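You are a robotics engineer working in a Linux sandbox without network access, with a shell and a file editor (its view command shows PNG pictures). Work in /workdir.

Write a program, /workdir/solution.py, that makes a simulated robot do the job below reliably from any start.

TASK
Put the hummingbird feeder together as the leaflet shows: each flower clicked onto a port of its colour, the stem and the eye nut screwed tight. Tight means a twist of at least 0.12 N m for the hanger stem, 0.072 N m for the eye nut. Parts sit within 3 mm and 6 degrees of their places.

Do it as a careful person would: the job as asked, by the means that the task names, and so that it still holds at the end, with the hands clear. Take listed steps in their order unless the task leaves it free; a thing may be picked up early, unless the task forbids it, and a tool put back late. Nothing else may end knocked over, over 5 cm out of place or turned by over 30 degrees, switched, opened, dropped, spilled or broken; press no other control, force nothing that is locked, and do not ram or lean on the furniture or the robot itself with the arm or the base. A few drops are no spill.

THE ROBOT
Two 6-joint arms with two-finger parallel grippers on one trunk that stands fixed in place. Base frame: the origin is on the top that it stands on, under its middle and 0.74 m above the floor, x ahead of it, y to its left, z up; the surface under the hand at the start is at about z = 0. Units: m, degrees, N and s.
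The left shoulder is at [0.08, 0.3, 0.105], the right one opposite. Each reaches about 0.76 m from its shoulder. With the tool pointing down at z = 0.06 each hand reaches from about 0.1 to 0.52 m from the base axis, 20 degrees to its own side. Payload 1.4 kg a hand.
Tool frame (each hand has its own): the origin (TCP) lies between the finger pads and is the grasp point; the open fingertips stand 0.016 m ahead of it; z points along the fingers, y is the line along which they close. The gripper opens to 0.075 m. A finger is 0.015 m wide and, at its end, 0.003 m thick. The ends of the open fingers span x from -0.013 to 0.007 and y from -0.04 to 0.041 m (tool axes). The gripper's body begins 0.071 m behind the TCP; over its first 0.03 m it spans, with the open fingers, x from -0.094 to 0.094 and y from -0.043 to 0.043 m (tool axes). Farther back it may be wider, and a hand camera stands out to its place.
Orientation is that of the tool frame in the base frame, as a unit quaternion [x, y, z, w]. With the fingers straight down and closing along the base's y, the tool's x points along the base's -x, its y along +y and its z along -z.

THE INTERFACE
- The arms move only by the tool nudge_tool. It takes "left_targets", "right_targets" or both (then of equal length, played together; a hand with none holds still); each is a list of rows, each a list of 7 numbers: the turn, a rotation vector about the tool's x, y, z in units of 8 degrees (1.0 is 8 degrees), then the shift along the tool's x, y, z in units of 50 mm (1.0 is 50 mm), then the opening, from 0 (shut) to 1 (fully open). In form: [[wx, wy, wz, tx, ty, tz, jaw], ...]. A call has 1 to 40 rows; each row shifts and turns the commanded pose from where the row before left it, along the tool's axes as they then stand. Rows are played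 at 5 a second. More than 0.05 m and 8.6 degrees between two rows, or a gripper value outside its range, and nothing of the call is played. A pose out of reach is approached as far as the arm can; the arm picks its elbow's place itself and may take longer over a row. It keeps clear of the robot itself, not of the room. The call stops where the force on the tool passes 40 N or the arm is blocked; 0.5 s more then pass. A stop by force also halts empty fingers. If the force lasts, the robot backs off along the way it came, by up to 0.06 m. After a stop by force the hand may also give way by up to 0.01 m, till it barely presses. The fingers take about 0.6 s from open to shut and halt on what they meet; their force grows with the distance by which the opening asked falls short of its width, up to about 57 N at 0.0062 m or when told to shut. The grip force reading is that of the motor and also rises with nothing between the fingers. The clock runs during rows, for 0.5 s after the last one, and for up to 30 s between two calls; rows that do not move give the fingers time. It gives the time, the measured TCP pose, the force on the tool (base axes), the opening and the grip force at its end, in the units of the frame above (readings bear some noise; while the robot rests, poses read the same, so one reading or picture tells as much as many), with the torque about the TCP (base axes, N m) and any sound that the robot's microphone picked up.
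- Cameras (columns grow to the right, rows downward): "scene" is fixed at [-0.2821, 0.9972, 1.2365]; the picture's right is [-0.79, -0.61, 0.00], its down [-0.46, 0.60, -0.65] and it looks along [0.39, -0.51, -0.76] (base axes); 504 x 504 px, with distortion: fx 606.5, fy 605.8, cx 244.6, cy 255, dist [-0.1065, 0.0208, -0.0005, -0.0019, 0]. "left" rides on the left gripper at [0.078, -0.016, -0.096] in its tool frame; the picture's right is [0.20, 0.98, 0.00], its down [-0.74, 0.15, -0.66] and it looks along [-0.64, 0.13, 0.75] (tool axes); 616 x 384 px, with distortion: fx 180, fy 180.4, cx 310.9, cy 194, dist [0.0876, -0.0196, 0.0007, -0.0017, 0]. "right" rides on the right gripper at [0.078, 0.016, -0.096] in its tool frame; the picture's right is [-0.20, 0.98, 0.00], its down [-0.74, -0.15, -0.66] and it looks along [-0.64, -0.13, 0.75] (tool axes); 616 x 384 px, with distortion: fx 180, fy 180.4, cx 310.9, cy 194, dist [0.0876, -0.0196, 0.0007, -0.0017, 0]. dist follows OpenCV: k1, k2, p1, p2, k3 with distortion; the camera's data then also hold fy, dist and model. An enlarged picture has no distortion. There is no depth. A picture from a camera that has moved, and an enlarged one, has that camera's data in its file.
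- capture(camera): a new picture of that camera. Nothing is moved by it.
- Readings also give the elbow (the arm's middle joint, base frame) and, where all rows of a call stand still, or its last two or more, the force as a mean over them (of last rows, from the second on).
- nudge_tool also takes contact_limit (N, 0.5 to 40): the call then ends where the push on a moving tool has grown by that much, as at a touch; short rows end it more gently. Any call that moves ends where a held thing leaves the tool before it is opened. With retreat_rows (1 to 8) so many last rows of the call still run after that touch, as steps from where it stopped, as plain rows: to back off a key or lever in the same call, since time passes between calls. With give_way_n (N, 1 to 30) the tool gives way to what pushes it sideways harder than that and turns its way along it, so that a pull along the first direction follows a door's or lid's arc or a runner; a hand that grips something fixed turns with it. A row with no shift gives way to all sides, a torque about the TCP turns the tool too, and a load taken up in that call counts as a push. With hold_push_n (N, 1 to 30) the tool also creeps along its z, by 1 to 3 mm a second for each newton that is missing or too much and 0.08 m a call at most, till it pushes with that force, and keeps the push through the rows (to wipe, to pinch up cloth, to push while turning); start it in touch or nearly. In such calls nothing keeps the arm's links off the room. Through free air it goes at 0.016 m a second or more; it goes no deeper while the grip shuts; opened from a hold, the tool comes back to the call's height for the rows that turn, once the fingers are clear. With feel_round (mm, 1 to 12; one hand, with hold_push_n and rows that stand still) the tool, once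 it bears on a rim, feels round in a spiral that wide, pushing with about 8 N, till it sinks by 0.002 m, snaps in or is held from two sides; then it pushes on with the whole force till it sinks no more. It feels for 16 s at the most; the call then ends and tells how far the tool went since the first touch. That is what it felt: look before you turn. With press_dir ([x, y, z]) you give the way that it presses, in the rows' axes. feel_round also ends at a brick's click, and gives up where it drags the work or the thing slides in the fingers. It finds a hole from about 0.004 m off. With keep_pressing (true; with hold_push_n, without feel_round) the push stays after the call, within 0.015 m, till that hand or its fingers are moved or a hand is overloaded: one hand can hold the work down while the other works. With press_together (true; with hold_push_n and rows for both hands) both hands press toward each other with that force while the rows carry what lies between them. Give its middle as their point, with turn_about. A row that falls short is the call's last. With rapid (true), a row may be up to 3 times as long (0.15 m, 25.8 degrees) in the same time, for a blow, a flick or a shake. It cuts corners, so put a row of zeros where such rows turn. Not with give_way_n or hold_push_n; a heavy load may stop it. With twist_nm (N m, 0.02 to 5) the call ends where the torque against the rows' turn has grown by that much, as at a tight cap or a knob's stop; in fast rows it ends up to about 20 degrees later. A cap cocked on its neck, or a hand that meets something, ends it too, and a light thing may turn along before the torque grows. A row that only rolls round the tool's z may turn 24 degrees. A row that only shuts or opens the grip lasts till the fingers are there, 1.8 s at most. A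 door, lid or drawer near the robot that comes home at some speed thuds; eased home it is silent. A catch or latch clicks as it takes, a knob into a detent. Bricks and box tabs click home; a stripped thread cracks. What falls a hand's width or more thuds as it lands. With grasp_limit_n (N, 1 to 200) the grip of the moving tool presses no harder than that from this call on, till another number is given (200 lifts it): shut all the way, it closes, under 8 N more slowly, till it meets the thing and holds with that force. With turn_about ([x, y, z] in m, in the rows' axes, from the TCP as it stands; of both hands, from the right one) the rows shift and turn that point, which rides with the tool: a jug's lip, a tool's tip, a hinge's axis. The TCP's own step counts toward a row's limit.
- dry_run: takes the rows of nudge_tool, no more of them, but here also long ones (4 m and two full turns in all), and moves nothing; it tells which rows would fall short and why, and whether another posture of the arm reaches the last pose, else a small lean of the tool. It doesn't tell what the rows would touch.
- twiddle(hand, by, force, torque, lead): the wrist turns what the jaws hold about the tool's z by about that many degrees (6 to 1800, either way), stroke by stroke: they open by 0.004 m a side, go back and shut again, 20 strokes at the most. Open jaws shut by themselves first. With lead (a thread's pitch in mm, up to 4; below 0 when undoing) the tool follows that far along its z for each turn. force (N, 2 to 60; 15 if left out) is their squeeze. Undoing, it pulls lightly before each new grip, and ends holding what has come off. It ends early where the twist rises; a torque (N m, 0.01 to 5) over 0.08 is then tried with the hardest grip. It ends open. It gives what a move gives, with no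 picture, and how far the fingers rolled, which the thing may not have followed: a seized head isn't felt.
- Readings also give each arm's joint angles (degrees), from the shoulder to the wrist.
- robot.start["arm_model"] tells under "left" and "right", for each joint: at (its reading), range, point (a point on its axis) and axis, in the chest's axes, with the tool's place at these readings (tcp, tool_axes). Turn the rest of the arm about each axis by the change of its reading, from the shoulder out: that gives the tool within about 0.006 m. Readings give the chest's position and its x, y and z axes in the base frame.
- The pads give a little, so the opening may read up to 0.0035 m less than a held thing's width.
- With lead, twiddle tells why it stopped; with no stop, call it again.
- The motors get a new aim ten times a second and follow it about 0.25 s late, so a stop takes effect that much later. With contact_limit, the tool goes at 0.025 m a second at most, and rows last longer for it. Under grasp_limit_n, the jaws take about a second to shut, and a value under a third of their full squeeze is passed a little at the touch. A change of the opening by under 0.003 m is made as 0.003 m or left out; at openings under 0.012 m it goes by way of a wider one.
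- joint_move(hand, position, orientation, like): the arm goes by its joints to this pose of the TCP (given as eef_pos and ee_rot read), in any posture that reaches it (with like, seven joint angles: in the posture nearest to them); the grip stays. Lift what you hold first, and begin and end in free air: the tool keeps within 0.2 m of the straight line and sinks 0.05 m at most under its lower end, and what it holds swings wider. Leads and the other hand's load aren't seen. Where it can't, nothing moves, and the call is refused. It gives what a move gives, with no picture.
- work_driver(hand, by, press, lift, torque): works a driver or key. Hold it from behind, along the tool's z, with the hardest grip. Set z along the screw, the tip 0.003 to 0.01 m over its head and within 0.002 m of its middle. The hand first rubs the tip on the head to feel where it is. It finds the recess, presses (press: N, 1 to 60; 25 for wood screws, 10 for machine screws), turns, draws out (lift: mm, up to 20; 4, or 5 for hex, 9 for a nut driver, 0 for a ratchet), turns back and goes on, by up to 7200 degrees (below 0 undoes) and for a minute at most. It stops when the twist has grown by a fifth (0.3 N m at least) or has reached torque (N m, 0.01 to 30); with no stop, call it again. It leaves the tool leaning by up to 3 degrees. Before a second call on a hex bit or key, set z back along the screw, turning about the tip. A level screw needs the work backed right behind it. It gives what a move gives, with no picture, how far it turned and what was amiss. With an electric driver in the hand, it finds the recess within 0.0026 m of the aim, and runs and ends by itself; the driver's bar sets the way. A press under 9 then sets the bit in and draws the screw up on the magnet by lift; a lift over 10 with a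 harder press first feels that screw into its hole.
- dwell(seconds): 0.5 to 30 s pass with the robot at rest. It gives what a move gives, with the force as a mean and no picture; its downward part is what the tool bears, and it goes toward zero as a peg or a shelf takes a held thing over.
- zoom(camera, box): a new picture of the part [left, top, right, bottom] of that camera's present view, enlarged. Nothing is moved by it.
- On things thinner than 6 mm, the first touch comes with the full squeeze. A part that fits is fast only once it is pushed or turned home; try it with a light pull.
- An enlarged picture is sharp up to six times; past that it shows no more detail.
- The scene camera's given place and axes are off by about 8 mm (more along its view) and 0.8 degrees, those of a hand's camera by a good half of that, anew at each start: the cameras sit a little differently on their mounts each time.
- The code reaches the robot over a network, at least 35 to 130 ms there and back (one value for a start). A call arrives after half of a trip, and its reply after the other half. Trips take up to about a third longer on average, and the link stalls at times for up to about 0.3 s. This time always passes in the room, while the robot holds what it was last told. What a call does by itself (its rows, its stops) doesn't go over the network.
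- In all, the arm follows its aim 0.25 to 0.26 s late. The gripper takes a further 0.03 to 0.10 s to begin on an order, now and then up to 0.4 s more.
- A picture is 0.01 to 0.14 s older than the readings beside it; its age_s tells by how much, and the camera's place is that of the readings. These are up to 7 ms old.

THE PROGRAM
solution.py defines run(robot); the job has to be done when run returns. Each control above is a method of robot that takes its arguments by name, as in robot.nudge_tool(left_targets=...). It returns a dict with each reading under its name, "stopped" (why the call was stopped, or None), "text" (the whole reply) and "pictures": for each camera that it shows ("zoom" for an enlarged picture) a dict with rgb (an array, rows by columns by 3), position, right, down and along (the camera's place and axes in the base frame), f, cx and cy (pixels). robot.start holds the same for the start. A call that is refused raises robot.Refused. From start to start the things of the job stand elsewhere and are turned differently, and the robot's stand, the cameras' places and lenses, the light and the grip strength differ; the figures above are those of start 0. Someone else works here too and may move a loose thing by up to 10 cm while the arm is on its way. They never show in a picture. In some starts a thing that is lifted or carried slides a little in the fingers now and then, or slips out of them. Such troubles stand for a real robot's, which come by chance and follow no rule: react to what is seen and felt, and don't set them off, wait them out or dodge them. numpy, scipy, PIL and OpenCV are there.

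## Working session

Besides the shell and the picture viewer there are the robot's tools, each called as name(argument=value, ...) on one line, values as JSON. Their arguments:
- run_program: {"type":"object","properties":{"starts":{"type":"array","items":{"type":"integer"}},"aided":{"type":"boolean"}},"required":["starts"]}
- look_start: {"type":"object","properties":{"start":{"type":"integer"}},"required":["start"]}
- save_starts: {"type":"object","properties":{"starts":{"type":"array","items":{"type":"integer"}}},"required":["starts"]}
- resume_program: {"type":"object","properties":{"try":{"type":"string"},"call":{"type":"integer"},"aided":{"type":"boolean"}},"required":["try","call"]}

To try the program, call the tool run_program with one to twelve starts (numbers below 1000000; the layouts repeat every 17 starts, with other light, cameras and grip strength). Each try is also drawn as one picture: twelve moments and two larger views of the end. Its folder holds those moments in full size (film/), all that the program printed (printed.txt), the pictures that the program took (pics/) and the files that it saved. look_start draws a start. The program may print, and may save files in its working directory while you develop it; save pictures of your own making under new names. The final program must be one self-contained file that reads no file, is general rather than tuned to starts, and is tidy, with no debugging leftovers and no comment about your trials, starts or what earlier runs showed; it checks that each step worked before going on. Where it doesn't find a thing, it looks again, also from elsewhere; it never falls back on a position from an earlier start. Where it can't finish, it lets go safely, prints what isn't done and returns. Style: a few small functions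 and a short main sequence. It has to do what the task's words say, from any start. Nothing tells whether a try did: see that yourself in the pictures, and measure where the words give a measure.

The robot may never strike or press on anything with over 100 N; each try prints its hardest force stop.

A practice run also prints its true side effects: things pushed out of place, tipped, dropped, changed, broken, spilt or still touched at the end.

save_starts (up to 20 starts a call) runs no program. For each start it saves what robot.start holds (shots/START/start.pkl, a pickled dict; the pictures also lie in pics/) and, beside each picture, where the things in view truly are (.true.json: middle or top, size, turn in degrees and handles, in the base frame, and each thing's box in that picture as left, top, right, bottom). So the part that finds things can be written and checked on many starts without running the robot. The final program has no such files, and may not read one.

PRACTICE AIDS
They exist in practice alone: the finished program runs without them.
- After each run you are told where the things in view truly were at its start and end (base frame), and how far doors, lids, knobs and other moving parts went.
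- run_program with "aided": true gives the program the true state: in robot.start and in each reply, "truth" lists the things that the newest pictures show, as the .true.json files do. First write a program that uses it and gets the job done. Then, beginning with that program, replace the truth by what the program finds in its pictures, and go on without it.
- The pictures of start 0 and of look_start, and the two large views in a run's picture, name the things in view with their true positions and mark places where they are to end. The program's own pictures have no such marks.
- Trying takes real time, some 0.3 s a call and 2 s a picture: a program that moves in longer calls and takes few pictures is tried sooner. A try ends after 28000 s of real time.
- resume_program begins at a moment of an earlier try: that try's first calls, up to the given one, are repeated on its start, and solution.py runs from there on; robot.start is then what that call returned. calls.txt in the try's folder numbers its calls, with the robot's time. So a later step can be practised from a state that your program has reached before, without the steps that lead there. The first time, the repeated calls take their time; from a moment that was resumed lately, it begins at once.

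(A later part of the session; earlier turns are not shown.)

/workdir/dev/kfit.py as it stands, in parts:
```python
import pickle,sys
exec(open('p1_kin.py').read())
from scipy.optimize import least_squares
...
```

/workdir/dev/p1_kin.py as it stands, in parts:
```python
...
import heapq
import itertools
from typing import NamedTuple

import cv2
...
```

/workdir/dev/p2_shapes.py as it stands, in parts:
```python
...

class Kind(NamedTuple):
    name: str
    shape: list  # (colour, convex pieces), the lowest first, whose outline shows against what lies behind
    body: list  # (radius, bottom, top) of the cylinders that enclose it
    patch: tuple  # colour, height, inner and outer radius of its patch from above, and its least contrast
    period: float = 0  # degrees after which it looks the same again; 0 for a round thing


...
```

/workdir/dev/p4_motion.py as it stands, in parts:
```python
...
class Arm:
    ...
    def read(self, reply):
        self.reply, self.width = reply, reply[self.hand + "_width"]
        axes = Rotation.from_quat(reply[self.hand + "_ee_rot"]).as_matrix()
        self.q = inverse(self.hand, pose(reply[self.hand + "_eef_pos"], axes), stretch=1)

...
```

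```bash
cd /workdir/dev; cat p6_pick.py
```

```text
# ------------------------------------------------------------------- picking


class Hold(NamedTuple):
    width: float  # mm between the fingers
    floor: float  # mm: height of the fingers' ends in the part's frame
    reach: float  # mm along the fingers, from the TCP, at which they pinch
    force: float = 200
    slack: float = 4.5  # mm by which the opening may read less


class Goal(NamedTuple):
    poses: list  # where a part may be set down
    rise: float = 0.03  # m of free way over them
    lean: float = 44  # degrees by which the tool may lean there


HOLDS = {"perch ring": Hold(6, -1, 13), "cover": Hold(26, 8, 9), "basin": Hold(6, 68, 8), "yellow flower": Hold(26.5, 2, 12),
         "white flower": Hold(26.5, 2, 12), "sealing ring": Hold(24, 1, 13, 20), "hanger stem": Hold(22, 61, 8),
         "rain guard": Hold(24, 19.5, 12), "ant moat": Hold(56, 10, 8, 25), "eye nut": Hold(26, 1.5, 12),
         "lying nut": Hold(41, 4, 8, slack=19)}
FINGER_ENDS = np.array([[5, 0, 16], [-4, 0, 16], [-12, 0, 3]]) * MM
GAP = 0.014  # by which the open fingers clear a part


def pinch(hold, yaw, lean, at=(0, 0)):
    """The tool's pose in a part's frame for a hold on the vertical through at."""
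    R = tool_axes(yaw, lean)
    tip = R @ [0.001, 0, hold.reach * MM]
    return pose([at[0] - tip[0], at[1] - tip[1], hold.floor * MM - (FINGER_ENDS @ R[2]).min()], R)


def grasps(kind):
    """The ways to take a part."""
    if kind is RING:
        spots = [(a + side, rot(2, a * DEG)[:2, 0] * 0.101) for a in np.add.outer(np.arange(0, 360, 60), (20, 40)).ravel() for side in (90, -90)]
    elif kind in LYING_NUTS:
        spots = [(0, (-0.007, 0)), (180, (-0.007, 0)), (90, (0.0065, 0)), (-90, (0.0065, 0))]
    else:
        spots = [(a, (0, 0)) for a in (range(18, 360, 36) if kind.period == 72 else range(0, 360, 20))]
    return [pinch(HOLDS[kind.name], yaw * DEG, lean * DEG, at) for yaw, at in spots for lean in range(-32, 41, 8)]


def opening_for(kind):
    return min(HOLDS[kind.name].width * MM + GAP, FULL_OPENING)


def turned(T, step=20):
    return [T @ pose(R=rot(2, a * DEG)) for a in range(0, 360, step)]


def best_end(scene, arm, part, grip, goal):
    """Cost and pose of the place at which the arm best sets down a part that it holds."""
    tools = np.array(goal.poses) @ inv(grip)
    costs = [awkwardness(scene, arm, T, opening_for(part.kind), goal.rise, ignore=[part, scene.feeder])
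             if slant(-T[:3, 2]) < goal.lean * DEG else np.inf for T in tools]
    return min(costs), goal.poses[np.argmin(costs)]


def plans(scene, part, T, goal):
    """Cost, arm and grasp of the ways that suit both a part lying at T and its goal, the best first."""
    options = list(itertools.product(scene.arms, grasps(part.kind)))
    queue = sorted((awkwardness(scene, arm, T @ grasp, opening_for(part.kind), ignore=[part]) + 3 * scene.setbacks * scene.random.random(), k, False)
                   for k, (arm, grasp) in enumerate(options))
    while queue and queue[0][0] < np.inf:
        cost, k, whole = heapq.heappop(queue)
        arm, grasp = options[k]
        if whole:
            yield cost, arm, grasp
        else:
            heapq.heappush(queue, (cost + best_end(scene, arm, part, inv(grasp), goal)[0], k, True))


def upright(T):
    return pose(T[:3, 3], rot(2, heading(T[:, 0])))


def nearest_turn(T, reference):
    """T turned about its z to where it is turned least from the reference."""
    return T @ pose(R=rot(2, heading((inv(T) @ reference)[:, 0])))


def look_at(arm, part, doubt=0.008, picture=None):
    """Correct a part's pose from a close picture, in great doubt also its turn; False if it is not there."""
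    picture = picture or arm.photo(part.corners(), doubt)
    guess, spread = upright(part.pose), (doubt, doubt, doubt / 3, 0.01, 0.01, 0.3)
    fits = [(*fit(picture, part.kind.shape, guess, spread, doubt), part.kind)]
    if doubt > 0.005 and part.kind.period:
        fits += [(*match(picture, kind, guess, spread, doubt), kind) for kind in (LYING_NUTS if part.kind in LYING_NUTS else [part.kind])]
    T, _, score, kind = max(fits, key=lambda entry: entry[2])
    if kind in FLOWERS:
        T, _, score = centre_on_dot(picture, upright(T), doubt)
    if score > 0.45:
        part.kind, part.pose = kind, T if kind.period else nearest_turn(T, guess)
    return score > 0.45


def make_sure_of(arm, part, doubt=0.008, picture=None):
    part.lost = not look_at(arm, part, doubt, picture)
    if part.lost:
        raise Failed("the %s is not where it was" % part.kind.name)


def felt(kind):
    """Whether a part is so small that its height is felt rather than seen."""
    return 0 < HOLDS[kind.name].floor < 3


def look_at_held(arm, picture=None, lifted_yet=True):
    """Correct the pose of the held part in the tool's frame, and hide it in the picture; gives the score of the fit.
    Where a small part shows nearer or farther after it was lifted, it has slid up or down in the fingers."""
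    part = arm.held
    part.pose = before = arm.tool() @ arm.grip
    picture = picture or arm.photo(part.corners(), 0.005)
    spread = (0.003, 0.003, 0.0001, 0.003, 0.003, 0.1) if felt(part.kind) else (0.003, 0.003, 0.002, 0.03, 0.03, 0.1)
    T, _, score = centre_on_dot(picture, before, 0.005) if part.kind in FLOWERS else fit(picture, part.kind.shape, before, spread, 0.005)
    if felt(part.kind) and lifted_yet:
        sight = T[:3, 3] + UP * 0.009 - picture.camera[:3, 3]
        T[:3, 3] += sight * np.dot((before - T)[:2, 3], sight[:2]) / np.dot(sight[:2], sight[:2])
    if score > 0.45:
        part.pose, arm.grip = T, inv(arm.tool()) @ T
    picture.hide(pieces_of(part.kind.shape), part.pose)
    return score


def miss(arm, T):
    """By how much the fingertips lie off their place for the tool pose T."""
    return apply(arm.tool(), FINGERTIPS.mean(0)) - apply(T, FINGERTIPS.mean(0))


def settle(arm, T, tolerance=0.0012, tries=3):
    for _ in range(tries):
        slide(arm, T)
        if np.linalg.norm(miss(arm, T)) < tolerance:
            break


def touch_table(arm, part, grasp):
    """Feel with the open fingers how high the table lies, and move the part along the line of sight to that height."""
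    sight = part.place - arm.camera()[:3, 3]
    slide(arm, lifted(part.pose @ grasp, -0.008), 0.15, touching=True)
    part.pose[:3, 3] += sight / sight[2] * (apply(arm.tool(), FINGER_ENDS)[:, 2].min() - part.place[2])


def choose_grasp(scene, part, goal):
    for _, arm, grasp in itertools.islice(plans(scene, part, part.pose, goal), 20):
        park(scene, scene.other(arm))
        arm.opening = opening_for(part.kind)
        if arm.may_be_at(part.pose @ grasp):
            return arm, grasp
    return None, None


def pick(scene, part, goal):
    """Take a part so that it can be set down at its goal; gives the arm that holds it, or None if there is no such way."""
    hold, planned = HOLDS[part.kind.name], part.pose
    arm, grasp = choose_grasp(scene, part, goal)
    if not arm:
        return None
    arm.opening = FULL_OPENING
    travel(scene, arm, arm.joints(lifted(part.pose @ grasp, 0.04)))
    make_sure_of(arm, part)
    if slant(part.pose[:3, 0], planned[:3, 0]) > 20 * DEG:
        return pick(scene, part, goal)
    arm.opening = opening_for(part.kind)
    slide(arm, lifted(upright(part.pose) @ grasp, 0.016))
    make_sure_of(arm, part, 0.004)
    part.pose = upright(part.pose)
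    if felt(part.kind):
        touch_table(arm, part, grasp)
    settle(arm, part.pose @ grasp)
    set_jaws(arm, 0, grasp_limit_n=hold.force)
    if not -hold.slack < arm.width / MM - hold.width < 3:
        let_go(arm, opening_for(part.kind), 0.04)
        raise Failed("the %s was not caught" % part.kind.name)
    arm.held, arm.grip, arm.held_width, part.source = part, inv(arm.tool()) @ part.pose, arm.width, part.pose
    if felt(part.kind):
        look_at_held(arm, lifted_yet=False)
    slide(arm, lifted(arm.tool(), 0.01 if part is scene.feeder else 0.03))
    if part is not scene.feeder:
        look_at_held(arm)
    return arm


def let_go(arm, opening, rise):
    arm.held = None
    set_jaws(arm, opening)
    slide(arm, lifted(arm.tool(), rise))


def free_spot(scene, part, near):
    """A pose on the table, as near to a place as leaves room round the part."""
    spots = near[:2] + np.mgrid[-0.2:0.2:0.01, -0.2:0.2:0.01].reshape(2, -1).T
    spots = np.insert(spots, 2, 0, axis=1)
    room = scene.room(spots, [other for other in scene.parts if other is not part]) - part.radius
    return pose(spots[np.argmin(np.linalg.norm(spots[:, :2] - near[:2], axis=1) + np.interp(room, (-0.1, 0.005, 0.01, 0.04), (9, 1, 0.1, 0)))])


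def handy_spots(scene, part):
    """A free spot in front of each arm."""
    return [free_spot(scene, part, arm_base(hand) + (0.28, 0, 0)) for hand in SIDE]


def put_down(scene, arm, goal):
    """Set the held part on the table; a nut that is set down steeply rights itself."""
    part = arm.held
    cost, spot = best_end(scene, arm, part, arm.grip, goal)
    if cost == np.inf:
        raise Failed("no place for the " + part.kind.name)
    travel(scene, arm, arm.joints(lifted(spot, 0.01 if part is scene.feeder else 0.03) @ inv(arm.grip)), 0.6)
    slide(arm, lifted(spot, -0.004) @ inv(arm.grip), 0.15, touching=True)
    part.pose = arm.tool() @ arm.grip
    if part.kind in LYING_NUTS and slant(spot[:3, 2]) > 45 * DEG:
        part.kind, part.pose = NUT, part.pose @ NUT_LYING
    part.pose = upright(lifted(part.pose, -part.place[2]))
    let_go(arm, opening_for(part.kind), 0.04)
    make_sure_of(arm, part)


def relay(scene, part, goal):
    """Lay a part down where it can well be picked for its goal."""
    spots = [T for spot in handy_spots(scene, part) for T in turned(spot, 30 if part.kind in LYING_NUTS else 360)]
    costs = [next(map(first, plans(scene, part, T, goal)), 99) for T in spots]
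    stop = Goal([U for T, cost in zip(spots, costs) if cost < min(costs) + 3 for U in turned(T, part.kind.period or 20)])
    arm = pick(scene, part, stop)
    if not arm:
        raise Failed("no way to take the " + part.kind.name)
    put_down(scene, arm, stop)


def fetch(scene, part, goal):
    """Pick a part for its goal; where it lies badly for that, first lay it down better."""
    for _ in range(3):
        arm = pick(scene, part, goal)
        if arm:
            return arm
        relay(scene, part, goal)
    raise Failed("no way to bring the " + part.kind.name)


def stand_up(scene, nut):
    tipped = pose(UP * 11 * MM, rot(1, -56 * DEG))
    goal = Goal([T @ tipped for spot in handy_spots(scene, nut) for T in turned(spot)])
    put_down(scene, fetch(scene, nut, goal), goal)
```

```bash
cd /workdir/dev; cat p7_mount.py p8_main.py; cat h_dev.py xt.py xall.py build.py
```

```text
# ------------------------------------------------------------------ mounting


class Mount(NamedTuple):
    seat: float  # mm: the height in the feeder's frame at which the mouth of the part's hole ends up
    pin: float  # mm: the top of what the part goes over
    lean: float = 20  # degrees by which the tool may lean; beyond that the camera judges a small part's place badly
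    thread: float = 0  # mm of the way that are screwed
    mouth: float = 0  # mm: the height of the mouth in the part's frame

    @property
    def entry(self):
        return (self.pin - self.seat) * MM

    @property
    def hover(self):
        """The height over the seat at which the part passes over the pin."""
        return self.entry + (self.mouth + 13) * MM


MOUNTS = {"perch ring": Mount(30.3, 42.5, 44), "cover": Mount(42, 84, 44), "yellow flower": Mount(48, 56), "white flower": Mount(48, 56),
          "sealing ring": Mount(64, 84), "hanger stem": Mount(71.5, 84, 44, thread=4.4), "rain guard": Mount(141.5, 192.5, 44, mouth=14),
          "ant moat": Mount(155.5, 192.5, 44), "eye nut": Mount(181.5, 192.5, 44, thread=4.4)}
SCREW_HOLDS = {"hanger stem": Hold(22, 63, 8), "eye nut": Hold(26, 5, 12)}
RUN_UP = np.array([1.2, 1.5, 2, -3, -1.5, 0]) * DEG  # the joints' last stretch toward a pin
TAPS = np.array([(0, 0, 0), (1.4, 0, 0), (-1.4, 0, 0), (0, 1.3, 0), (0, -1.3, 0), (2.8, 0, 0), (-2.8, 0, 0)]) * MM
TIGHT = 0.25  # N m as read, of which less than 0.1 is the wrist's friction


def mount_of(arm):
    return MOUNTS[arm.held.kind.name]


def mouth(arm):
    """The pose of the mouth of the held part's hole in the tool's frame, with its x the way that the camera looks."""
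    return nearest_turn(arm.grip @ pose(UP * mount_of(arm).mouth * MM), pose(R=TOOL_DOWN))


def offset(scene, arm, seat):
    """Where the held part's mouth is, seen from a seat."""
    return (inv(scene.feeder.pose @ seat) @ arm.tool() @ mouth(arm))[:3, 3]


def over(scene, arm, seat, height):
    """The tool pose that holds the part over a seat."""
    return scene.feeder.pose @ seat @ pose(UP * height) @ inv(mouth(arm))


def photo_of_both(scene, arm, doubt):
    arm.held.pose = arm.tool() @ arm.grip
    picture = arm.photo(np.vstack([arm.held.corners(), scene.feeder.corners()]), doubt)
    look_at_held(arm, picture)
    return picture


def goal_on_feeder(scene, kind):
    way = MOUNTS[kind.name]
    places = [PORTS[k][1] for k in scene.free_ports if PORTS[k][0] + " flower" == kind.name] or [(0, 0)]
    poses = [T for at in places for T in turned(scene.feeder.pose @ pose(np.r_[at, way.seat - way.mouth] * MM))]
    return Goal(poses, way.hover, way.lean)


def bring(scene, arm):
    """Carry the held part to where the camera sees both it and the feeder; gives its seat in the feeder's frame."""
    part, way = arm.held, mount_of(arm)
    cost, T = best_end(scene, arm, part, arm.grip, goal_on_feeder(scene, part.kind))
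    if cost == np.inf:
        raise Failed("the %s does not reach the feeder" % part.kind.name)
    seat = inv(scene.feeder.pose) @ T @ inv(arm.grip) @ mouth(arm)
    above = over(scene, arm, seat, way.hover)
    aside = 1.4 * part.radius * (part.kind in (COVER, GUARD, MOAT))
    views = [pose(side * share * aside * unit(above[:3, 1] * (1, 1, 0))) @ above for share in (1, 0.5, 0) for side in (1, -1)]
    costs = [awkwardness(scene, arm, T, arm.width, 0, part_spheres(part.kind, arm.grip)) + k // 2 * 10 for k, T in enumerate(views)]
    travel(scene, arm, arm.joints(views[np.argmin(costs)] if min(costs) < np.inf else above), 0.7)
    make_sure_of(arm, scene.feeder, 0.01, photo_of_both(scene, arm, 0.01))
    if aside:
        slide(arm, over(scene, arm, seat, way.hover - 0.003))
    return seat


def align(scene, arm, seat):
    """Come to just over the pin, every joint turning one way only."""
    for _ in range(3):
        for share in (1, 0.6, 0.3, 0.1, 0):
            T = arm.tool(arm.joints(over(scene, arm, seat, mount_of(arm).entry + 0.002)) - share * RUN_UP)
            if share > 0.5:
                slide(arm, T)
            else:
                creep(arm, T, mouth(arm)[:3, 3])
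            if share in (1, 0.3):
                look_at(arm, scene.feeder, 0.001 + 0.003 * share, photo_of_both(scene, arm, 0.004))
        if apart(offset(scene, arm, seat), (0, 0)) < 0.001:
            break


def click(scene, arm, seat):
    """Push a flower harder and harder until its snap is heard; False if it stays on top of the port."""
    for push in (9, 16, 23, 29):
        heard = "snap" in press(arm, push)["text"]
        if heard or offset(scene, arm, seat)[2] > 0.0048:
            break
    press(arm, 0)
    if push > 9 and not heard:
        slide(arm, lifted(arm.tool(), 0.02))
        raise Failed("the flower does not click on")
    return heard


def sink(scene, arm, seat):
    """Lower a part that has found its pin; False if it stays on top of the pin or sticks on the way."""
    way = mount_of(arm)
    if offset(scene, arm, seat)[2] < way.entry - 0.0035:
        slide(arm, over(scene, arm, seat @ pose(offset(scene, arm, seat) * (1, 1, 0)), way.thread * MM - 0.005), 0.15, touching=True)
    return offset(scene, arm, seat)[2] < way.thread * MM + 0.003


def set_on(scene, arm, seat):
    """Find the pin by light taps round the place where it is seen, and bring the held part down it."""
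    way, bring_down = mount_of(arm), click if arm.held.kind in FLOWERS else sink
    for aim in seat @ np.array([pose(tap) for tap in TAPS]):
        align(scene, arm, aim)
        creep(arm, over(scene, arm, aim, way.entry - 0.007), mouth(arm)[:3, 3], touching=True)
        if bring_down(scene, arm, aim):
            return
        slide(arm, lifted(arm.tool(), way.entry + 0.008 - offset(scene, arm, seat)[2]))
    slide(arm, over(scene, arm, seat, way.hover))
    raise Failed("the %s does not go on" % arm.held.kind.name)


def grown(feeder, kind, T):
    """What the feeder looks like with a part of a kind at T. It may turn along with the screws, so from then on only round things count."""
    way, shape = MOUNTS[kind.name], [(colour, moved(T, pieces)) for colour, pieces in kind.shape]
    body = feeder.body + [(radius + apart(T[:3, 3], (0, 0)) / MM, bottom + T[2, 3] / MM, top + T[2, 3] / MM) for radius, bottom, top in kind.body]
    if kind in (COVER, SEAL, GUARD, MOAT):
        shape.append(("yellow", [lathe((2.8, np.vstack(pieces_of(shape))[:, 2].max() / MM), (2.8, way.pin))]))
    if kind is RING:
        return feeder._replace(shape=[feeder.shape[0], ("", shape[0][1]), feeder.shape[1]], body=body)
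    if kind is COVER:
        return Kind(feeder.name, [shape[0], feeder.shape[1], *shape[1:]], body, ("red", 45, 0, 77, 50), 120)
    if kind is STEM:
        feeder = feeder._replace(shape=[entry for entry in feeder.shape if apart(entry[1][0].mean(0), (0, 0)) < 0.01], period=0)
    if kind is NUT:
        shape = [("", [lathe((13, way.seat), (13, way.seat + 45))])]
    return feeder._replace(shape=feeder.shape + shape, body=body)


def mount(scene, kind):
    """Put a part of a kind onto the feeder."""
    feeder, way = scene.feeder, MOUNTS[kind.name]
    if kind is NUT and not scene.of(NUT):
        stand_up(scene, *scene.of(LYING_NUTS[0]))
    part = min(scene.of(kind), key=lambda part: apart(part.place, feeder.place))
    arm = fetch(scene, part, goal_on_feeder(scene, kind))
    seat = bring(scene, arm)
    set_on(scene, arm, seat)
    T = nearest_turn(lifted(seat, -way.mouth * MM), inv(feeder.pose) @ arm.tool() @ arm.grip)
    if kind is COVER:
        feeder.pose, T = feeder.pose @ pose(R=T[:3, :3]), pose(T[:3, 3])
    feeder.kind = grown(feeder.kind, kind, T)
    scene.free_ports = [k for k in scene.free_ports if apart(PORTS[k][1] * MM, T[:3, 3]) > 0.01]
    scene.parts.remove(part)
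    let_go(arm, opening_for(kind), min(way.hover, 0.04))
    look_at(arm, feeder, 0.005)


def centre_feeder(scene):
    """Move the feeder to where both hands reach all of it."""
    spot = free_spot(scene, scene.feeder, np.array([0.24, 0.02]))
    if apart(scene.feeder.place, spot[:3, 3]) > 0.04:
        goal = Goal(turned(spot))
        put_down(scene, fetch(scene, scene.feeder, goal), goal)


def widest_stroke(scene, axis, hold):
    """The arm and its grips on the axis, from first to last, that turn a screw farthest at a time."""
    options = []
    for arm, lean in itertools.product(scene.arms, (8, 16, 24, 32)):
        grips = [pinch(hold, bearing(arm.hand, axis[:3, 3]) + a * DEG, lean * DEG) for a in range(85, -86, -10)]
        grips = [grip for grip in grips if awkwardness(scene, arm, axis @ grip, 0.04, 0.008, ignore=[scene.feeder]) < np.inf]
        options.append((lean / 6 - len(grips), arm, grips))
    return min(options, key=first)[1:]


def twist(arm, postures, push):
    """Turn through the postures under a push that keeps the feeder from turning along; True once the screw is tight."""
    for chunk in np.array_split(postures, 3):
        torque = play({arm: [*chunk, chunk[-1]]}, True, push, rapid=True)[arm.hand + "_torque"][2]
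        if torque > TIGHT:
            break
    press(arm, 0)
    return torque > TIGHT


def screw(scene, kind):
    """Screw a part that sits on its thread tight, stroke by stroke."""
    feeder, hold, seat = scene.feeder, SCREW_HOLDS[kind.name], UP * MOUNTS[kind.name].seat * MM
    arm, grips = widest_stroke(scene, pose(apply(feeder.pose, seat)), hold)
    if len(grips) < 5:
        raise Failed("the %s is out of reach" % kind.name)
    park(scene, scene.other(arm))
    arm.opening = FULL_OPENING
    travel(scene, arm, arm.joints(pose(apply(feeder.pose, seat)) @ grips[0]), 0.7)
    make_sure_of(arm, feeder, 0.01)
    tight = False
    for turns in np.arange(0, 7, (len(grips) - 1) / 36):
        postures = [arm.joints(pose(apply(feeder.pose, seat)) @ grip) for grip in grips]
        sweep({arm: postures[:1]}, 0.3)
        set_jaws(arm, 0, grasp_limit_n=200)
        if not -hold.slack < arm.width / MM - hold.width < 3:
            break
        expected, tight = tight or turns > 3, twist(arm, postures, 5 if turns < 5 else 8)
        if tight and expected:
            return set_jaws(arm, FULL_OPENING)
        set_jaws(arm, hold.width * MM + GAP)
        sweep({arm: postures[::-1]})
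        look_at(arm, feeder, 0.006)
    set_jaws(arm, FULL_OPENING)
    raise Failed("the %s does not come tight" % kind.name)


# ---------------------------------------------------------------------- main


def free_hands(scene):
    """Lay down whatever is held, near the arm's middle or where it came from."""
    for arm in scene.arms:
        if arm.held:
            spots = [free_spot(scene, arm.held, arm.held.source[:3, 3])] + handy_spots(scene, arm.held)
            put_down(scene, arm, Goal([T for spot in spots[:1 if arm.held is scene.feeder else 3] for T in turned(spot)]))


def persist(scene, step, *details):
    """Do a step; after a failure, free the hands, find what went astray and try again."""
    for setbacks in range(7):
        scene.setbacks = setbacks
        try:
            free_hands(scene)
            for part in scene.parts:
                if part.lost:
                    search(scene, part)
            return step(scene, *details)
        except Failed as failure:
            trouble = failure
    raise trouble


def withdraw(scene):
    for arm in scene.arms:
        park(scene, arm)


STEPS = [(mount, RING), (mount, COVER), (centre_feeder,), *[(mount, YELLOW)] * 3, *[(mount, WHITE)] * 3, (mount, SEAL),
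         (mount, STEM), (screw, STEM), (mount, GUARD), (mount, MOAT), (mount, NUT), (screw, NUT), (withdraw,)]


def run(robot):
    scene, steps = Scene(robot), list(STEPS)
    try:
        survey(scene)
        while steps:
            persist(scene, *steps[0])
            steps.pop(0)
        print("The feeder is put together.")
    except (Failed, robot.Refused) as failure:
        print("Stopped: %s. Not done: %s." % (failure, ", ".join(step.__name__ + " " + kind[0].name for step, *kind in steps if kind)))
        with contextlib.suppress(Failed, robot.Refused):
            free_hands(scene)
            withdraw(scene)


# ===================================================================== dev hooks
import pickle, base64, zlib, traceback, time as _time
np.set_printoptions(precision=1, suppress=True, linewidth=200)
DEV = dict(calls=0, shots=[], log=[], t=0, quiet=True, names={})
T0 = _time.time(); MAXT = 1500
def say(*a):
    with open('log.txt', 'a') as f: print('[%d %.0fs]' % (DEV['calls'], DEV['t']), *a, file=f)
def mm(v): return np.round(np.asarray(v) * 1e3, 1)
def show(e): return '%s %s' % (mm(e[:3]), np.round(e[3:] / DEG, 1))
def extra(r): return ' | '.join(l for l in r['text'].split('\n') if not l.startswith(('left_', 'right_', 'chest', 'head', 'time', 'left joints', 'right joints')) and 'stops so far' not in l)
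class Proxy:
    def __init__(s, robot): s._r, s.start, s.Refused = robot, robot.start, robot.Refused
    def __getattr__(s, name):
        f = getattr(s._r, name)
        def call(**k):
            DEV['calls'] += 1; r = f(**k); DEV['t'] = r.get('time_s', DEV['t'])
            if DEV['t'] > MAXT: raise RuntimeError('too long')
            if name not in ('zoom', 'dry_run'):
                DEV['log'].append(dict(n=DEV['calls'], name=name, args=k, r={a: b for a, b in r.items() if a not in ('pictures', 'text', 'truth')}, aims={a.hand: (a.aim, a.way) for a in DEV['scene'].arms}))
                if extra(r) or r['stopped']: say('  ~', name, r['stopped'], extra(r)[:400])
            return r
        return call
_photo = Arm.photo
def photo(s, *a, **k):
    p = _photo(s, *a, **k); p.n = DEV['calls']; p.fits = []
    DEV['shots'].append(dict(n=p.n, f=p.f, cx=p.centre[0], cy=p.centre[1], camera=p.camera, hand=p.hand, q=p.q, fits=p.fits, width=s.width)); return p
Arm.photo = photo
_fit = fit
def fit(picture, shape, guess, spread, doubt=0.008):
    r = _fit(picture, shape, guess, spread, doubt)
    if not DEV['quiet'] and hasattr(picture, 'fits'):
        name = next((k.name for k in list(globals().values())+LYING_NUTS if isinstance(k, Kind) and k.shape[0][1] is shape[0][1]), shape[0][0])
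        picture.fits[:] = [f for f in picture.fits if f[0] != name] + [(name, shape, r[0], r[2], guess, spread, doubt, r[1], zlib.compress(np.packbits(picture.screen).tobytes()))]
    return r
def kinds(): return {k.name: k for k in list(globals().values()) if isinstance(k, Kind)}
def checkpoint(scene, tag, note=''):
    parts = scene.parts; K = kinds()
    ref = lambda p: None if p is None else parts.index(p)
    st = dict(leaflet=scene.leaflet, parts=[{**vars(p), 'kind': p.kind.name if K.get(p.kind.name) is p.kind else next((i for i,k in enumerate(LYING_NUTS) if k is p.kind),tuple(p.kind))} for p in parts], calls=DEV['calls'], feeder=ref(scene.feeder),
              extra={k: v for k, v in vars(scene).items() if k not in ('robot', 'parts', 'leaflet', 'left', 'right', 'arms', 'feeder')},
              arms=[{**{k: v for k, v in vars(a).items() if k not in ('robot', 'reply')}, 'held': ref(a.held)} for a in scene.arms])
    pickle.dump(st, open('ck_%s.pkl' % tag, 'wb')); DEV['ck'] = tag; dump(); say('CK', tag, note, 'real %.0f cpu %.0f' % (_time.time() - T0, _time.process_time()))
def restore(scene):
    st = pickle.load(open('/workdir/dev/state.pkl', 'rb')) if STATE == 'file' else pickle.loads(zlib.decompress(base64.b64decode(STATE)))
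    scene.leaflet = st['leaflet']; DEV['calls'] = st['calls']; vars(scene).update(st['extra'])
    for d in st['parts']:
        p = Part(None, None); vars(p).update(d); p.kind = kinds()[d['kind']] if isinstance(d['kind'], str) else LYING_NUTS[d['kind']] if isinstance(d['kind'], int) else Kind(*d['kind']); scene.parts.append(p)
    scene.feeder = scene.parts[st['feeder']] if 'feeder' in st else scene.of(BASIN)[0]
    for a, d in zip(scene.arms, st['arms']):
        vars(a).update(d); a.held = None if d['held'] is None else scene.parts[d['held']]
def dump():
    pickle.dump(dict(shots=DEV['shots'], log=DEV['log'], errors={a.hand: a.errors for a in DEV['scene'].arms}), open('dev.pkl', 'wb'))
def dev_run(robot, body):
    scene = DEV['scene'] = Scene(Proxy(robot))
    try:
        if STATE: restore(scene)
        body(scene)
    except Exception:
        say(traceback.format_exc()[-1500:]); print(traceback.format_exc()[-200:])
    finally:
        import resource; print('last CK', DEV.get('ck'), 'fails', DEV.get('fails', 0), 'real %.0f cpu %.0f rss %d' % (_time.time() - T0, _time.process_time(), resource.getrusage(0).ru_maxrss / 1024))
        dump()
def traced(name, after=None):
    f = globals()[name]
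    def g(*a, **k):
        r = f(*a, **k)
        if after: after(r, *a, **k)
        return r
    globals()[name] = g
def tipx(arm, T): return show(pose_error(arm.tool(), T))
def tipx(arm, T): return show(pose_error(arm.tool(), T))
V=1
traced('slide',lambda r,arm,T,*a,**k: (V>2 and say('slide',mm(miss(arm,T)),'F',arm.reply[arm.hand+'_contact_force']), k.get('touching') and rep('slid',arm)))
traced('travel',lambda r,scene,arm,goal,*a,**k: V>1 and say('travel',arm.hand,np.round(goal/DEG),'lean %.0f'%(slant(-arm.tool()[:3,2])/DEG)))
traced('look_at',lambda r,arm,part,*a,**k: (V>1 or not r) and say('look',part.kind.name,r,mm(part.place),'tilt',mm(part.pose[:2,2])*.0573))
traced('look_at_held',lambda r,arm,*a,**k: (V>1 or r<.6) and say('held %.2f'%r,'width',mm(arm.width),mm(arm.grip[:3,3]),'tilt',mm((arm.tool()@arm.grip)[:2,2])*.0573))
def rep(t,arm):
    if 'seat' not in DEV or not arm.held: return
    r=arm.reply; h=arm.hand; P=inv(DEV['scene'].feeder.pose@DEV['seat'])@arm.tool()@mouth(arm)
    say(t,mm(P[:3,3]),'tilt',mm(P[:2,2])*.0573,'F',r[h+'_contact_force'])
traced('bring',lambda r,scene,arm,*a: (DEV.update(seat=r), V>0 and say('bring',arm.hand,np.round(arm.q/DEG),'lean %.0f'%(slant(-arm.tool()[:3,2])/DEG),'w',mm(arm.width))))
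traced('creep',lambda r,arm,T,p,touching=False: (V>1 or touching) and V>0 and rep('tap' if touching else 'creep',arm))
traced('align',lambda r,scene,arm,seat: V>0 and rep('aligned',arm))
traced('press',lambda r,arm,b: V>0 and b>0 and rep('press %d'%b,arm))
traced('click',lambda r,scene,arm,seat: V>0 and rep('click %s'%r,arm))
traced('twist',lambda r,arm,p,push: (V>1 or r) and say('twist',r,len(p),[l['r'][arm.hand+'_torque'][2] for l in DEV['log'][-4:-1]],arm.reply[arm.hand+'_torque'][2],mm(arm.tool()[2,3])))
traced('pick',lambda r,scene,part,*a: say('no direct pick') if r is None else say('picked',part.kind.name,r.hand,mm(part.source[:2,3]),'lean %.0f'%(slant(-r.tool()[:3,2])/DEG)))
traced('touch_table',lambda r,arm,part,g: say('felt',mm(part.place)))
traced('put_down',lambda r,*a: say('put down'))
_mba=Arm.may_be_at
def _mb(s,T):
    r=_mba(s,T)
    if not r: say('GUARDED',s.hand,mm(T[:3,3]))
    return r
Arm.may_be_at=_mb
traced('search',lambda r,scene,part: say('FOUND',part.kind.name,mm(part.place)))
_Fi=Failed.__init__
def _fi(s,*a):
    _Fi(s,*a); say('FAILED:',*a); DEV['fails']=DEV.get('fails',0)+1
    if DEV['fails']>MAXFAIL: raise RuntimeError('too many failures')
MAXFAIL=4
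Failed.__init__=_fi
def steps(scene,a=0,b=99):
    DEV['quiet']=False
    for k,st in enumerate(STEPS):
        if a<=k<b:
            persist(scene,*st); DEV.pop('seat',None); checkpoint(scene,str(k+1),st[0].__name__+' '+(st[1].name if st[1:] else ''))
def run(robot): dev_run(robot,body)
V=2; MAXFAIL=6
def body(scene):
    survey(scene); say('survey',[(p.kind.name[:6],*np.int32(p.place[:2]*1e3).tolist()) for p in scene.parts]); checkpoint(scene,'0')
    steps(scene)
import sys,glob,base64,zlib,pickle
# usage: build.py experiment.py [run start checkpoint]
src=''.join(open(f).read() for f in sorted(glob.glob('/workdir/dev/p[1-9]*.py')))
if len(sys.argv)>1:
    st=''
    if len(sys.argv)>2:
        d=glob.glob(f'/workdir/runs/{int(sys.argv[2]):03d}_*start{sys.argv[3]}*')[0]; raw=open(f'{d}/ck_{sys.argv[4]}.pkl','rb').read()
        st=base64.b64encode(zlib.compress(raw)).decode(); print(d,'call',pickle.loads(raw)['calls'])
    src+=open('/workdir/dev/h_dev.py').read()+f'STATE={st!r}\n'+open('/workdir/dev/xt.py').read()+open(sys.argv[1]).read()
open('/workdir/solution.py','w').write(src); compile(src,'solution.py','exec')
```

```bash
cd /workdir/dev; python3 - <<'E'
import re
s=open('p1_kin.py').read()
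s=s.replace("import itertools\nfrom typing","import itertools\nfrom dataclasses import dataclass, replace\nfrom typing")
open('p1_kin.py','w').write(s)
s=open('p2_shapes.py').read()
s=s.replace("class Kind(NamedTuple):","@dataclass(eq=False)\nclass Kind:")
open('p2_shapes.py','w').write(s)
s=open('p7_mount.py').read()
s=s.replace("feeder._replace(","replace(feeder, ")
open('p7_mount.py','w').write(s)
s=open('h_dev.py').read()
s=s.replace("tuple(p.kind))","tuple(vars(p.kind).values()))")
open('h_dev.py','w').write(s)
E
grep -n "_replace\|replace(" p*.py; cat t18.py; nproc
```

```text
p7_mount.py:139:        return replace(feeder, shape=[feeder.shape[0], ("", shape[0][1]), feeder.shape[1]], body=body)
p7_mount.py:143:        feeder = replace(feeder, shape=[entry for entry in feeder.shape if apart(entry[1][0].mean(0), (0, 0)) < 0.01], period=0)
p7_mount.py:146:    return replace(feeder, shape=feeder.shape + shape, body=body)
# offline planning test on true layouts
import dv
from dv import *
NAME={'nectar basin':BASIN,'perch ring':RING,'feeder cover':COVER,'sealing ring':SEAL,'rain guard':GUARD,'ant moat':MOAT,'yellow feeding flower':YELLOW,'white feeding flower':WHITE,'hanger stem':STEM,'eye nut':LYING_NUTS[0]}
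class Fake:
    def __init__(s,n): s.start=pickle.load(open(f'/workdir/shots/{n}/start.pkl','rb'))
def scene_of(s):
    sc=Scene(Fake(s))
    for a in sc.arms: a.errors=np.zeros(18); a.q=parked(a)
    for t in truth(s):
        if t['name'] in NAME:
            k=NAME[t['name']]; sc.parts.append(Part(k,pose([*t['centre'][:2],0],rot(2,(t['yaw']+(-90 if k is LYING_NUTS[0] else 0))*DEG))))
        if t['name']=='leaflet': sc.leaflet=pose([*t['centre'][:2],0],rot(2,(t['yaw']+90)*DEG))@pose([-.0965,0,0])
    sc.feeder=sc.of(BASIN)[0]; return sc
def lean(T): return np.degrees(np.arcsin(-T[2,0]))
def fpick(sc,part,goal):
    P=next(plans(sc,part,part.pose,goal),None)
    if not P: return None
    c,a,g=P; a.held,a.grip=part,inv(g); gap=clearance(sc,a,a.joints(part.pose@g),opening_for(part.kind),ignore=[part],other_posture=parked(sc.other(a)))[0]
    out.append('%s:%s%.0f/%.0f%s'%(part.kind.name.split()[-1][:2] if 'flower' not in part.kind.name else part.kind.name[0],a.hand[0],c,lean(g),'g%.0f'%(gap*1e3) if gap<.008 else '')); return a
def fput(sc,a,goal):
    part=a.held; c,T=best_end(sc,a,part,a.grip,goal); out[-1]+='>%.0f'%lean(T@inv(a.grip)); a.held=None; part.pose=T
    if part.kind in LYING_NUTS and slant(T[:3,2])>.8: part.kind,part.pose=NUT,upright(T@NUT_LYING); part.pose[2,3]=0
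def fbring(sc,a):
    c,T=best_end(sc,a,a.held,a.grip,goal_on_feeder(sc,a.held.kind)); seat=inv(sc.feeder.pose)@T@inv(a.grip)@mouth(a); a.q=a.joints(T@inv(a.grip))
    m=joint_margin([a.joints(over(sc,a,seat,mount_of(a).entry+.002))-RUN_UP,a.q])
    if m<4: out[-1]+='m%.0f'%m
    return seat
def flet(a,*_): a.held=None; a.q=parked(a)
dv.pick,dv.put_down,dv.bring,dv.set_on,dv.let_go,dv.look_at=fpick,fput,fbring,lambda *a:0,flet,lambda *a:1
if __name__=='__main__':
  for s in map(int,sys.argv[1:]):
    sc=scene_of(s); f=sc.feeder; out=[]; t0=time.time()
    for st in STEPS[:-1]:
      try:
        if st[0] is screw:
            a,g=widest_stroke(sc,pose(apply(f.pose,UP*MOUNTS[st[1].name].seat*MM)),SCREW_HOLDS[st[1].name]); out.append('<%s%d>'%(a.hand[0],len(g)))
        elif st[0] is centre_feeder or sc.of(st[1]) or (st[1] is NUT and sc.of(LYING_NUTS[0])): st[0](sc,*st[1:])
      except Failed as e: out.append('FAILED[%s]'%e)
    print(s,'%.0fs'%(time.time()-t0),*out,flush=True)
2
```

```bash
cd /workdir/dev; cat dv.py | head -30; (timeout 500 python3 t18.py 0 1 2 3 4 5 6 7 8 > /tmp/pl1.txt 2>&1 &  timeout 500 python3 t18.py 9 10 11 12 13 14 15 16 > /tmp/pl2.txt 2>&1; wait); cat /tmp/pl1.txt /tmp/pl2.txt
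```

```text
import pickle,sys,glob,json,re,time
for _f in sorted(glob.glob('/workdir/dev/p[1-8]*.py')): exec(open(_f).read())
from viz import *
from scipy.optimize import least_squares
np.set_printoptions(precision=2,suppress=True,linewidth=200)
def campose(p): return pose(p['position'],Rotation.from_matrix(np.array([p['right'],p['down'],p['along']]).T).as_matrix())
def draw(pic,items,scale=1,crop=None):
    im=cv2.resize(pic.rgb.astype(np.uint8),None,fx=scale,fy=scale,interpolation=cv2.INTER_CUBIC); U=[]
    for shape,T,*scr in items:
        screen=np.unpackbits(scr[0]).reshape(pic.dark.shape) if scr else pic.screen
        for c,pieces in shape[::-1]:
            P,N,_,screen=outline(pic,pieces,T,screen)
            if not c: continue
            u=(pic.pixels(P)+.5)*scale-.5; U.append(u)
            for v in u: cv2.circle(im,(int(v[0]*16),int(v[1]*16)),8,(0,0,255) if c!='black' else (0,255,255),-1,cv2.LINE_AA,4)
    if crop:
        c=np.vstack(U).mean(0).astype(int); im=cv2.getRectSubPix(im,crop,(float(c[0]),float(c[1])))
    return im
def truth(s):
    allt=[]
    for c in ['scene','left','right']:
        for t in json.load(open(f'/workdir/shots/{s%17}/pics/000_{c}.true.json'))['things']:
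            if not any(t['name']==u['name'] and t['centre']==u['centre'] for u in allt): allt.append(t)
    return allt
def geomfit(views,make,p0,free,spread=(.003,.003,.003,.004,.004,.05),iters=5,doubt=.004):
    """views: list of (picture,T guess). Fits shape parameters jointly with poses."""
    p=dict(p0); Ts=[fit(pic,make(p),T,(.01,.01,.01)+tuple(spread[3:]),doubt)[0] for pic,T in views]
    for it in range(iters):
        obs=[]; sh=make(p)
        for (pic,G),T in zip(views,Ts):
0 6s ri:l0/-0 co:l2/-0 ba:l0/-0>-0 y:r0/-0 y:r1/-0 y:r6/40>40 y:r2/-0 w:l1/8 w:r0/-0 w:r1/-0 ri:l0/-0 st:l2/16 <l18> gu:l3/24 mo:r3/24 nu:l6/40>40 nu:l4/-16>40 nu:l3/24 <l14>
1 4s ri:r0/-0 co:r0/-0 ba:r1/8>8 y:r0/-0 y:r0/-0 y:r4/32>32 y:r2/-0 w:r5/-8g7 w:r2/16 w:r4/16 ri:l0/-0 st:l2/16 <l18> gu:r4/24 mo:r3/24 nu:r4/40>-16 nu:r3/24 <l14>
2 4s ri:l0/-0 co:r1/8 y:r0/-0 y:r2/-0 y:r2/16 w:l0/-0 w:r5/-0g-1 w:r3/16 ri:l0/-0 st:l2/16 <l18> gu:r4/32 mo:r4/32 nu:l4/-16>40 nu:l3/24 <l14>
3 4s ri:r0/-0 co:r1/-0 ba:r1/8>8 y:r0/-0 y:r0/-0 y:r7/40>40 y:r2/-0 w:r0/-0 w:r4/32>32 w:r1/-0 w:r2/8 ri:l2/-0 st:l2/16 <l18> gu:r4/32 mo:r3/24 nu:l5/-32>24 nu:l3/24 <l14>
4 4s ri:r0/-0 co:r0/-0 ba:r1/8>8 y:r2/-0 y:r0/-0 y:r2/16 w:r0/-0 w:r1/-0 w:r5/32>32 w:r2/-0 ri:l0/-0 st:l2/16 <l18> gu:r4/24 mo:r3/24 nu:l6/24>-32 nu:l3/24 <l14>
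5 6s ri:l0/-0 co:l0/-0 ba:l0/-0>-0 y:r0/-0 y:r2/-0 w:r1/8 w:r2/16 w:r4/16 ri:l2/16 st:l2/8 <l18> gu:l4/24 mo:l3/24 nu:l6/40>40 nu:l4/-16>40 nu:l3/24 <l14>
6 4s ri:l1/-0 co:r0/-0 ba:r1/8>8 y:r5/32>32 y:r0/-0 y:r1/-0 y:r1/-0 w:r2/-0 w:r0/-0 w:r2/-0 st:l2/16 <l18> gu:r4/24 mo:r4/32 nu:l10/24g1>-32 nu:l3/24 <l14>
7 3s ri:l0/-0 co:r0/-0 ba:r1/8>8 y:r0/-0 y:r0/-0 y:r2/16 w:r5/16 w:r2/-0 w:r1/-0 ri:l1/-0 st:l2/16 <l18> gu:r4/24 mo:r3/24 nu:l7/24>-32 nu:l3/24 <l14>
8 5s ri:l0/-0 co:l0/-0 ba:l0/-0>-0 y:r5/32>32 y:r0/-0 y:r5/16 w:l2/8 w:l1/-0 w:r3/16 st:l2/16 <l18> gu:l6/40 mo:r3/24 nu:l3/16>16 nu:l5/-32>24 nu:l3/24 <l14>
9 3s ri:r0/-0 co:r0/-0 ba:r1/8>8 y:r0/-0 y:r1/-0 y:r2/16 w:r0/-0 w:r0/-0 w:r2/-0 ri:l0/-0 st:l2/16 <l18> gu:r4/24 mo:r3/24 nu:l4/-32>24 nu:l3/24 <l14>
10 3s ri:l0/-0 co:l0/-0 ba:l0/-0>-0 y:r0/-0 y:r0/-0 y:r2/-0 w:r1/-0 w:r1/-0 w:r1/-0 ri:l0/-0 st:l4/32 <l18> gu:l3/24 mo:r4/24 nu:l5/-32>24 nu:l3/24 <l14>
11 5s ri:l0/-0 co:r0/-0 ba:r1/8>8 y:r0/-0 y:r2/16 w:r0/-0 w:r1/-0 w:r2/-0 ri:l0/-0 st:l2/16 <l18> gu:r4/24 mo:r4/24 nu:l2/16>16 nu:l5/-32>24 nu:l3/24 <l14>
12 3s ri:l0/-0 co:r1/8 y:r0/-0 y:r0/-0 y:r5/16 w:r0/-0 w:r1/-0 w:r4/16 ri:l2/-0 st:l2/16 <l16> gu:r4/24 mo:r3/24 nu:l4/-32>24 nu:l3/24 <l12>
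13 4s ri:r1/-0 co:r0/-0 ba:r1/8>8 y:r0/-0 y:r0/-0 y:r2/-0 w:r5/8 w:r1/-0 w:r2/16 ri:l3/-0 st:l2/16 <l18> gu:r5/32 mo:r3/24 nu:l4/40>-16 nu:l3/24 <l14>
14 3s ri:l0/-0 co:l0/-0 ba:l0/-0>-0 y:r1/-0 w:l1/-0 w:r1/-0 w:r2/-0 ri:l9/-16 st:l2/16 <l18> gu:l3/24 mo:r3/24 nu:l6/-16>40 nu:l3/24 <l14>
15 4s ri:l0/-0 co:r0/-0 ba:r1/8>8 y:r0/-0 y:r0/-0 y:r1/8 w:r0/-0 w:r0/-0 w:r3/-0 ri:l2/-0 st:l2/16 <l18> gu:r4/24 mo:r3/24 nu:l7/-32>24 nu:l3/24 <l14>
16 3s ri:r0/-0 co:r0/-0 ba:r1/8>8 y:r0/-0 y:r1/-0 y:r1/-0 w:r3/16 w:r1/-0 ri:l0/-0 st:l2/16 <l18> gu:r4/24 mo:r3/24 nu:l7/32>-24 nu:l3/24 <l14>
```

```bash
cd /workdir/dev; python3 build.py xall.py; mkdir -p bak7; cp p*.py bak7/
```

```text
(no output)
```

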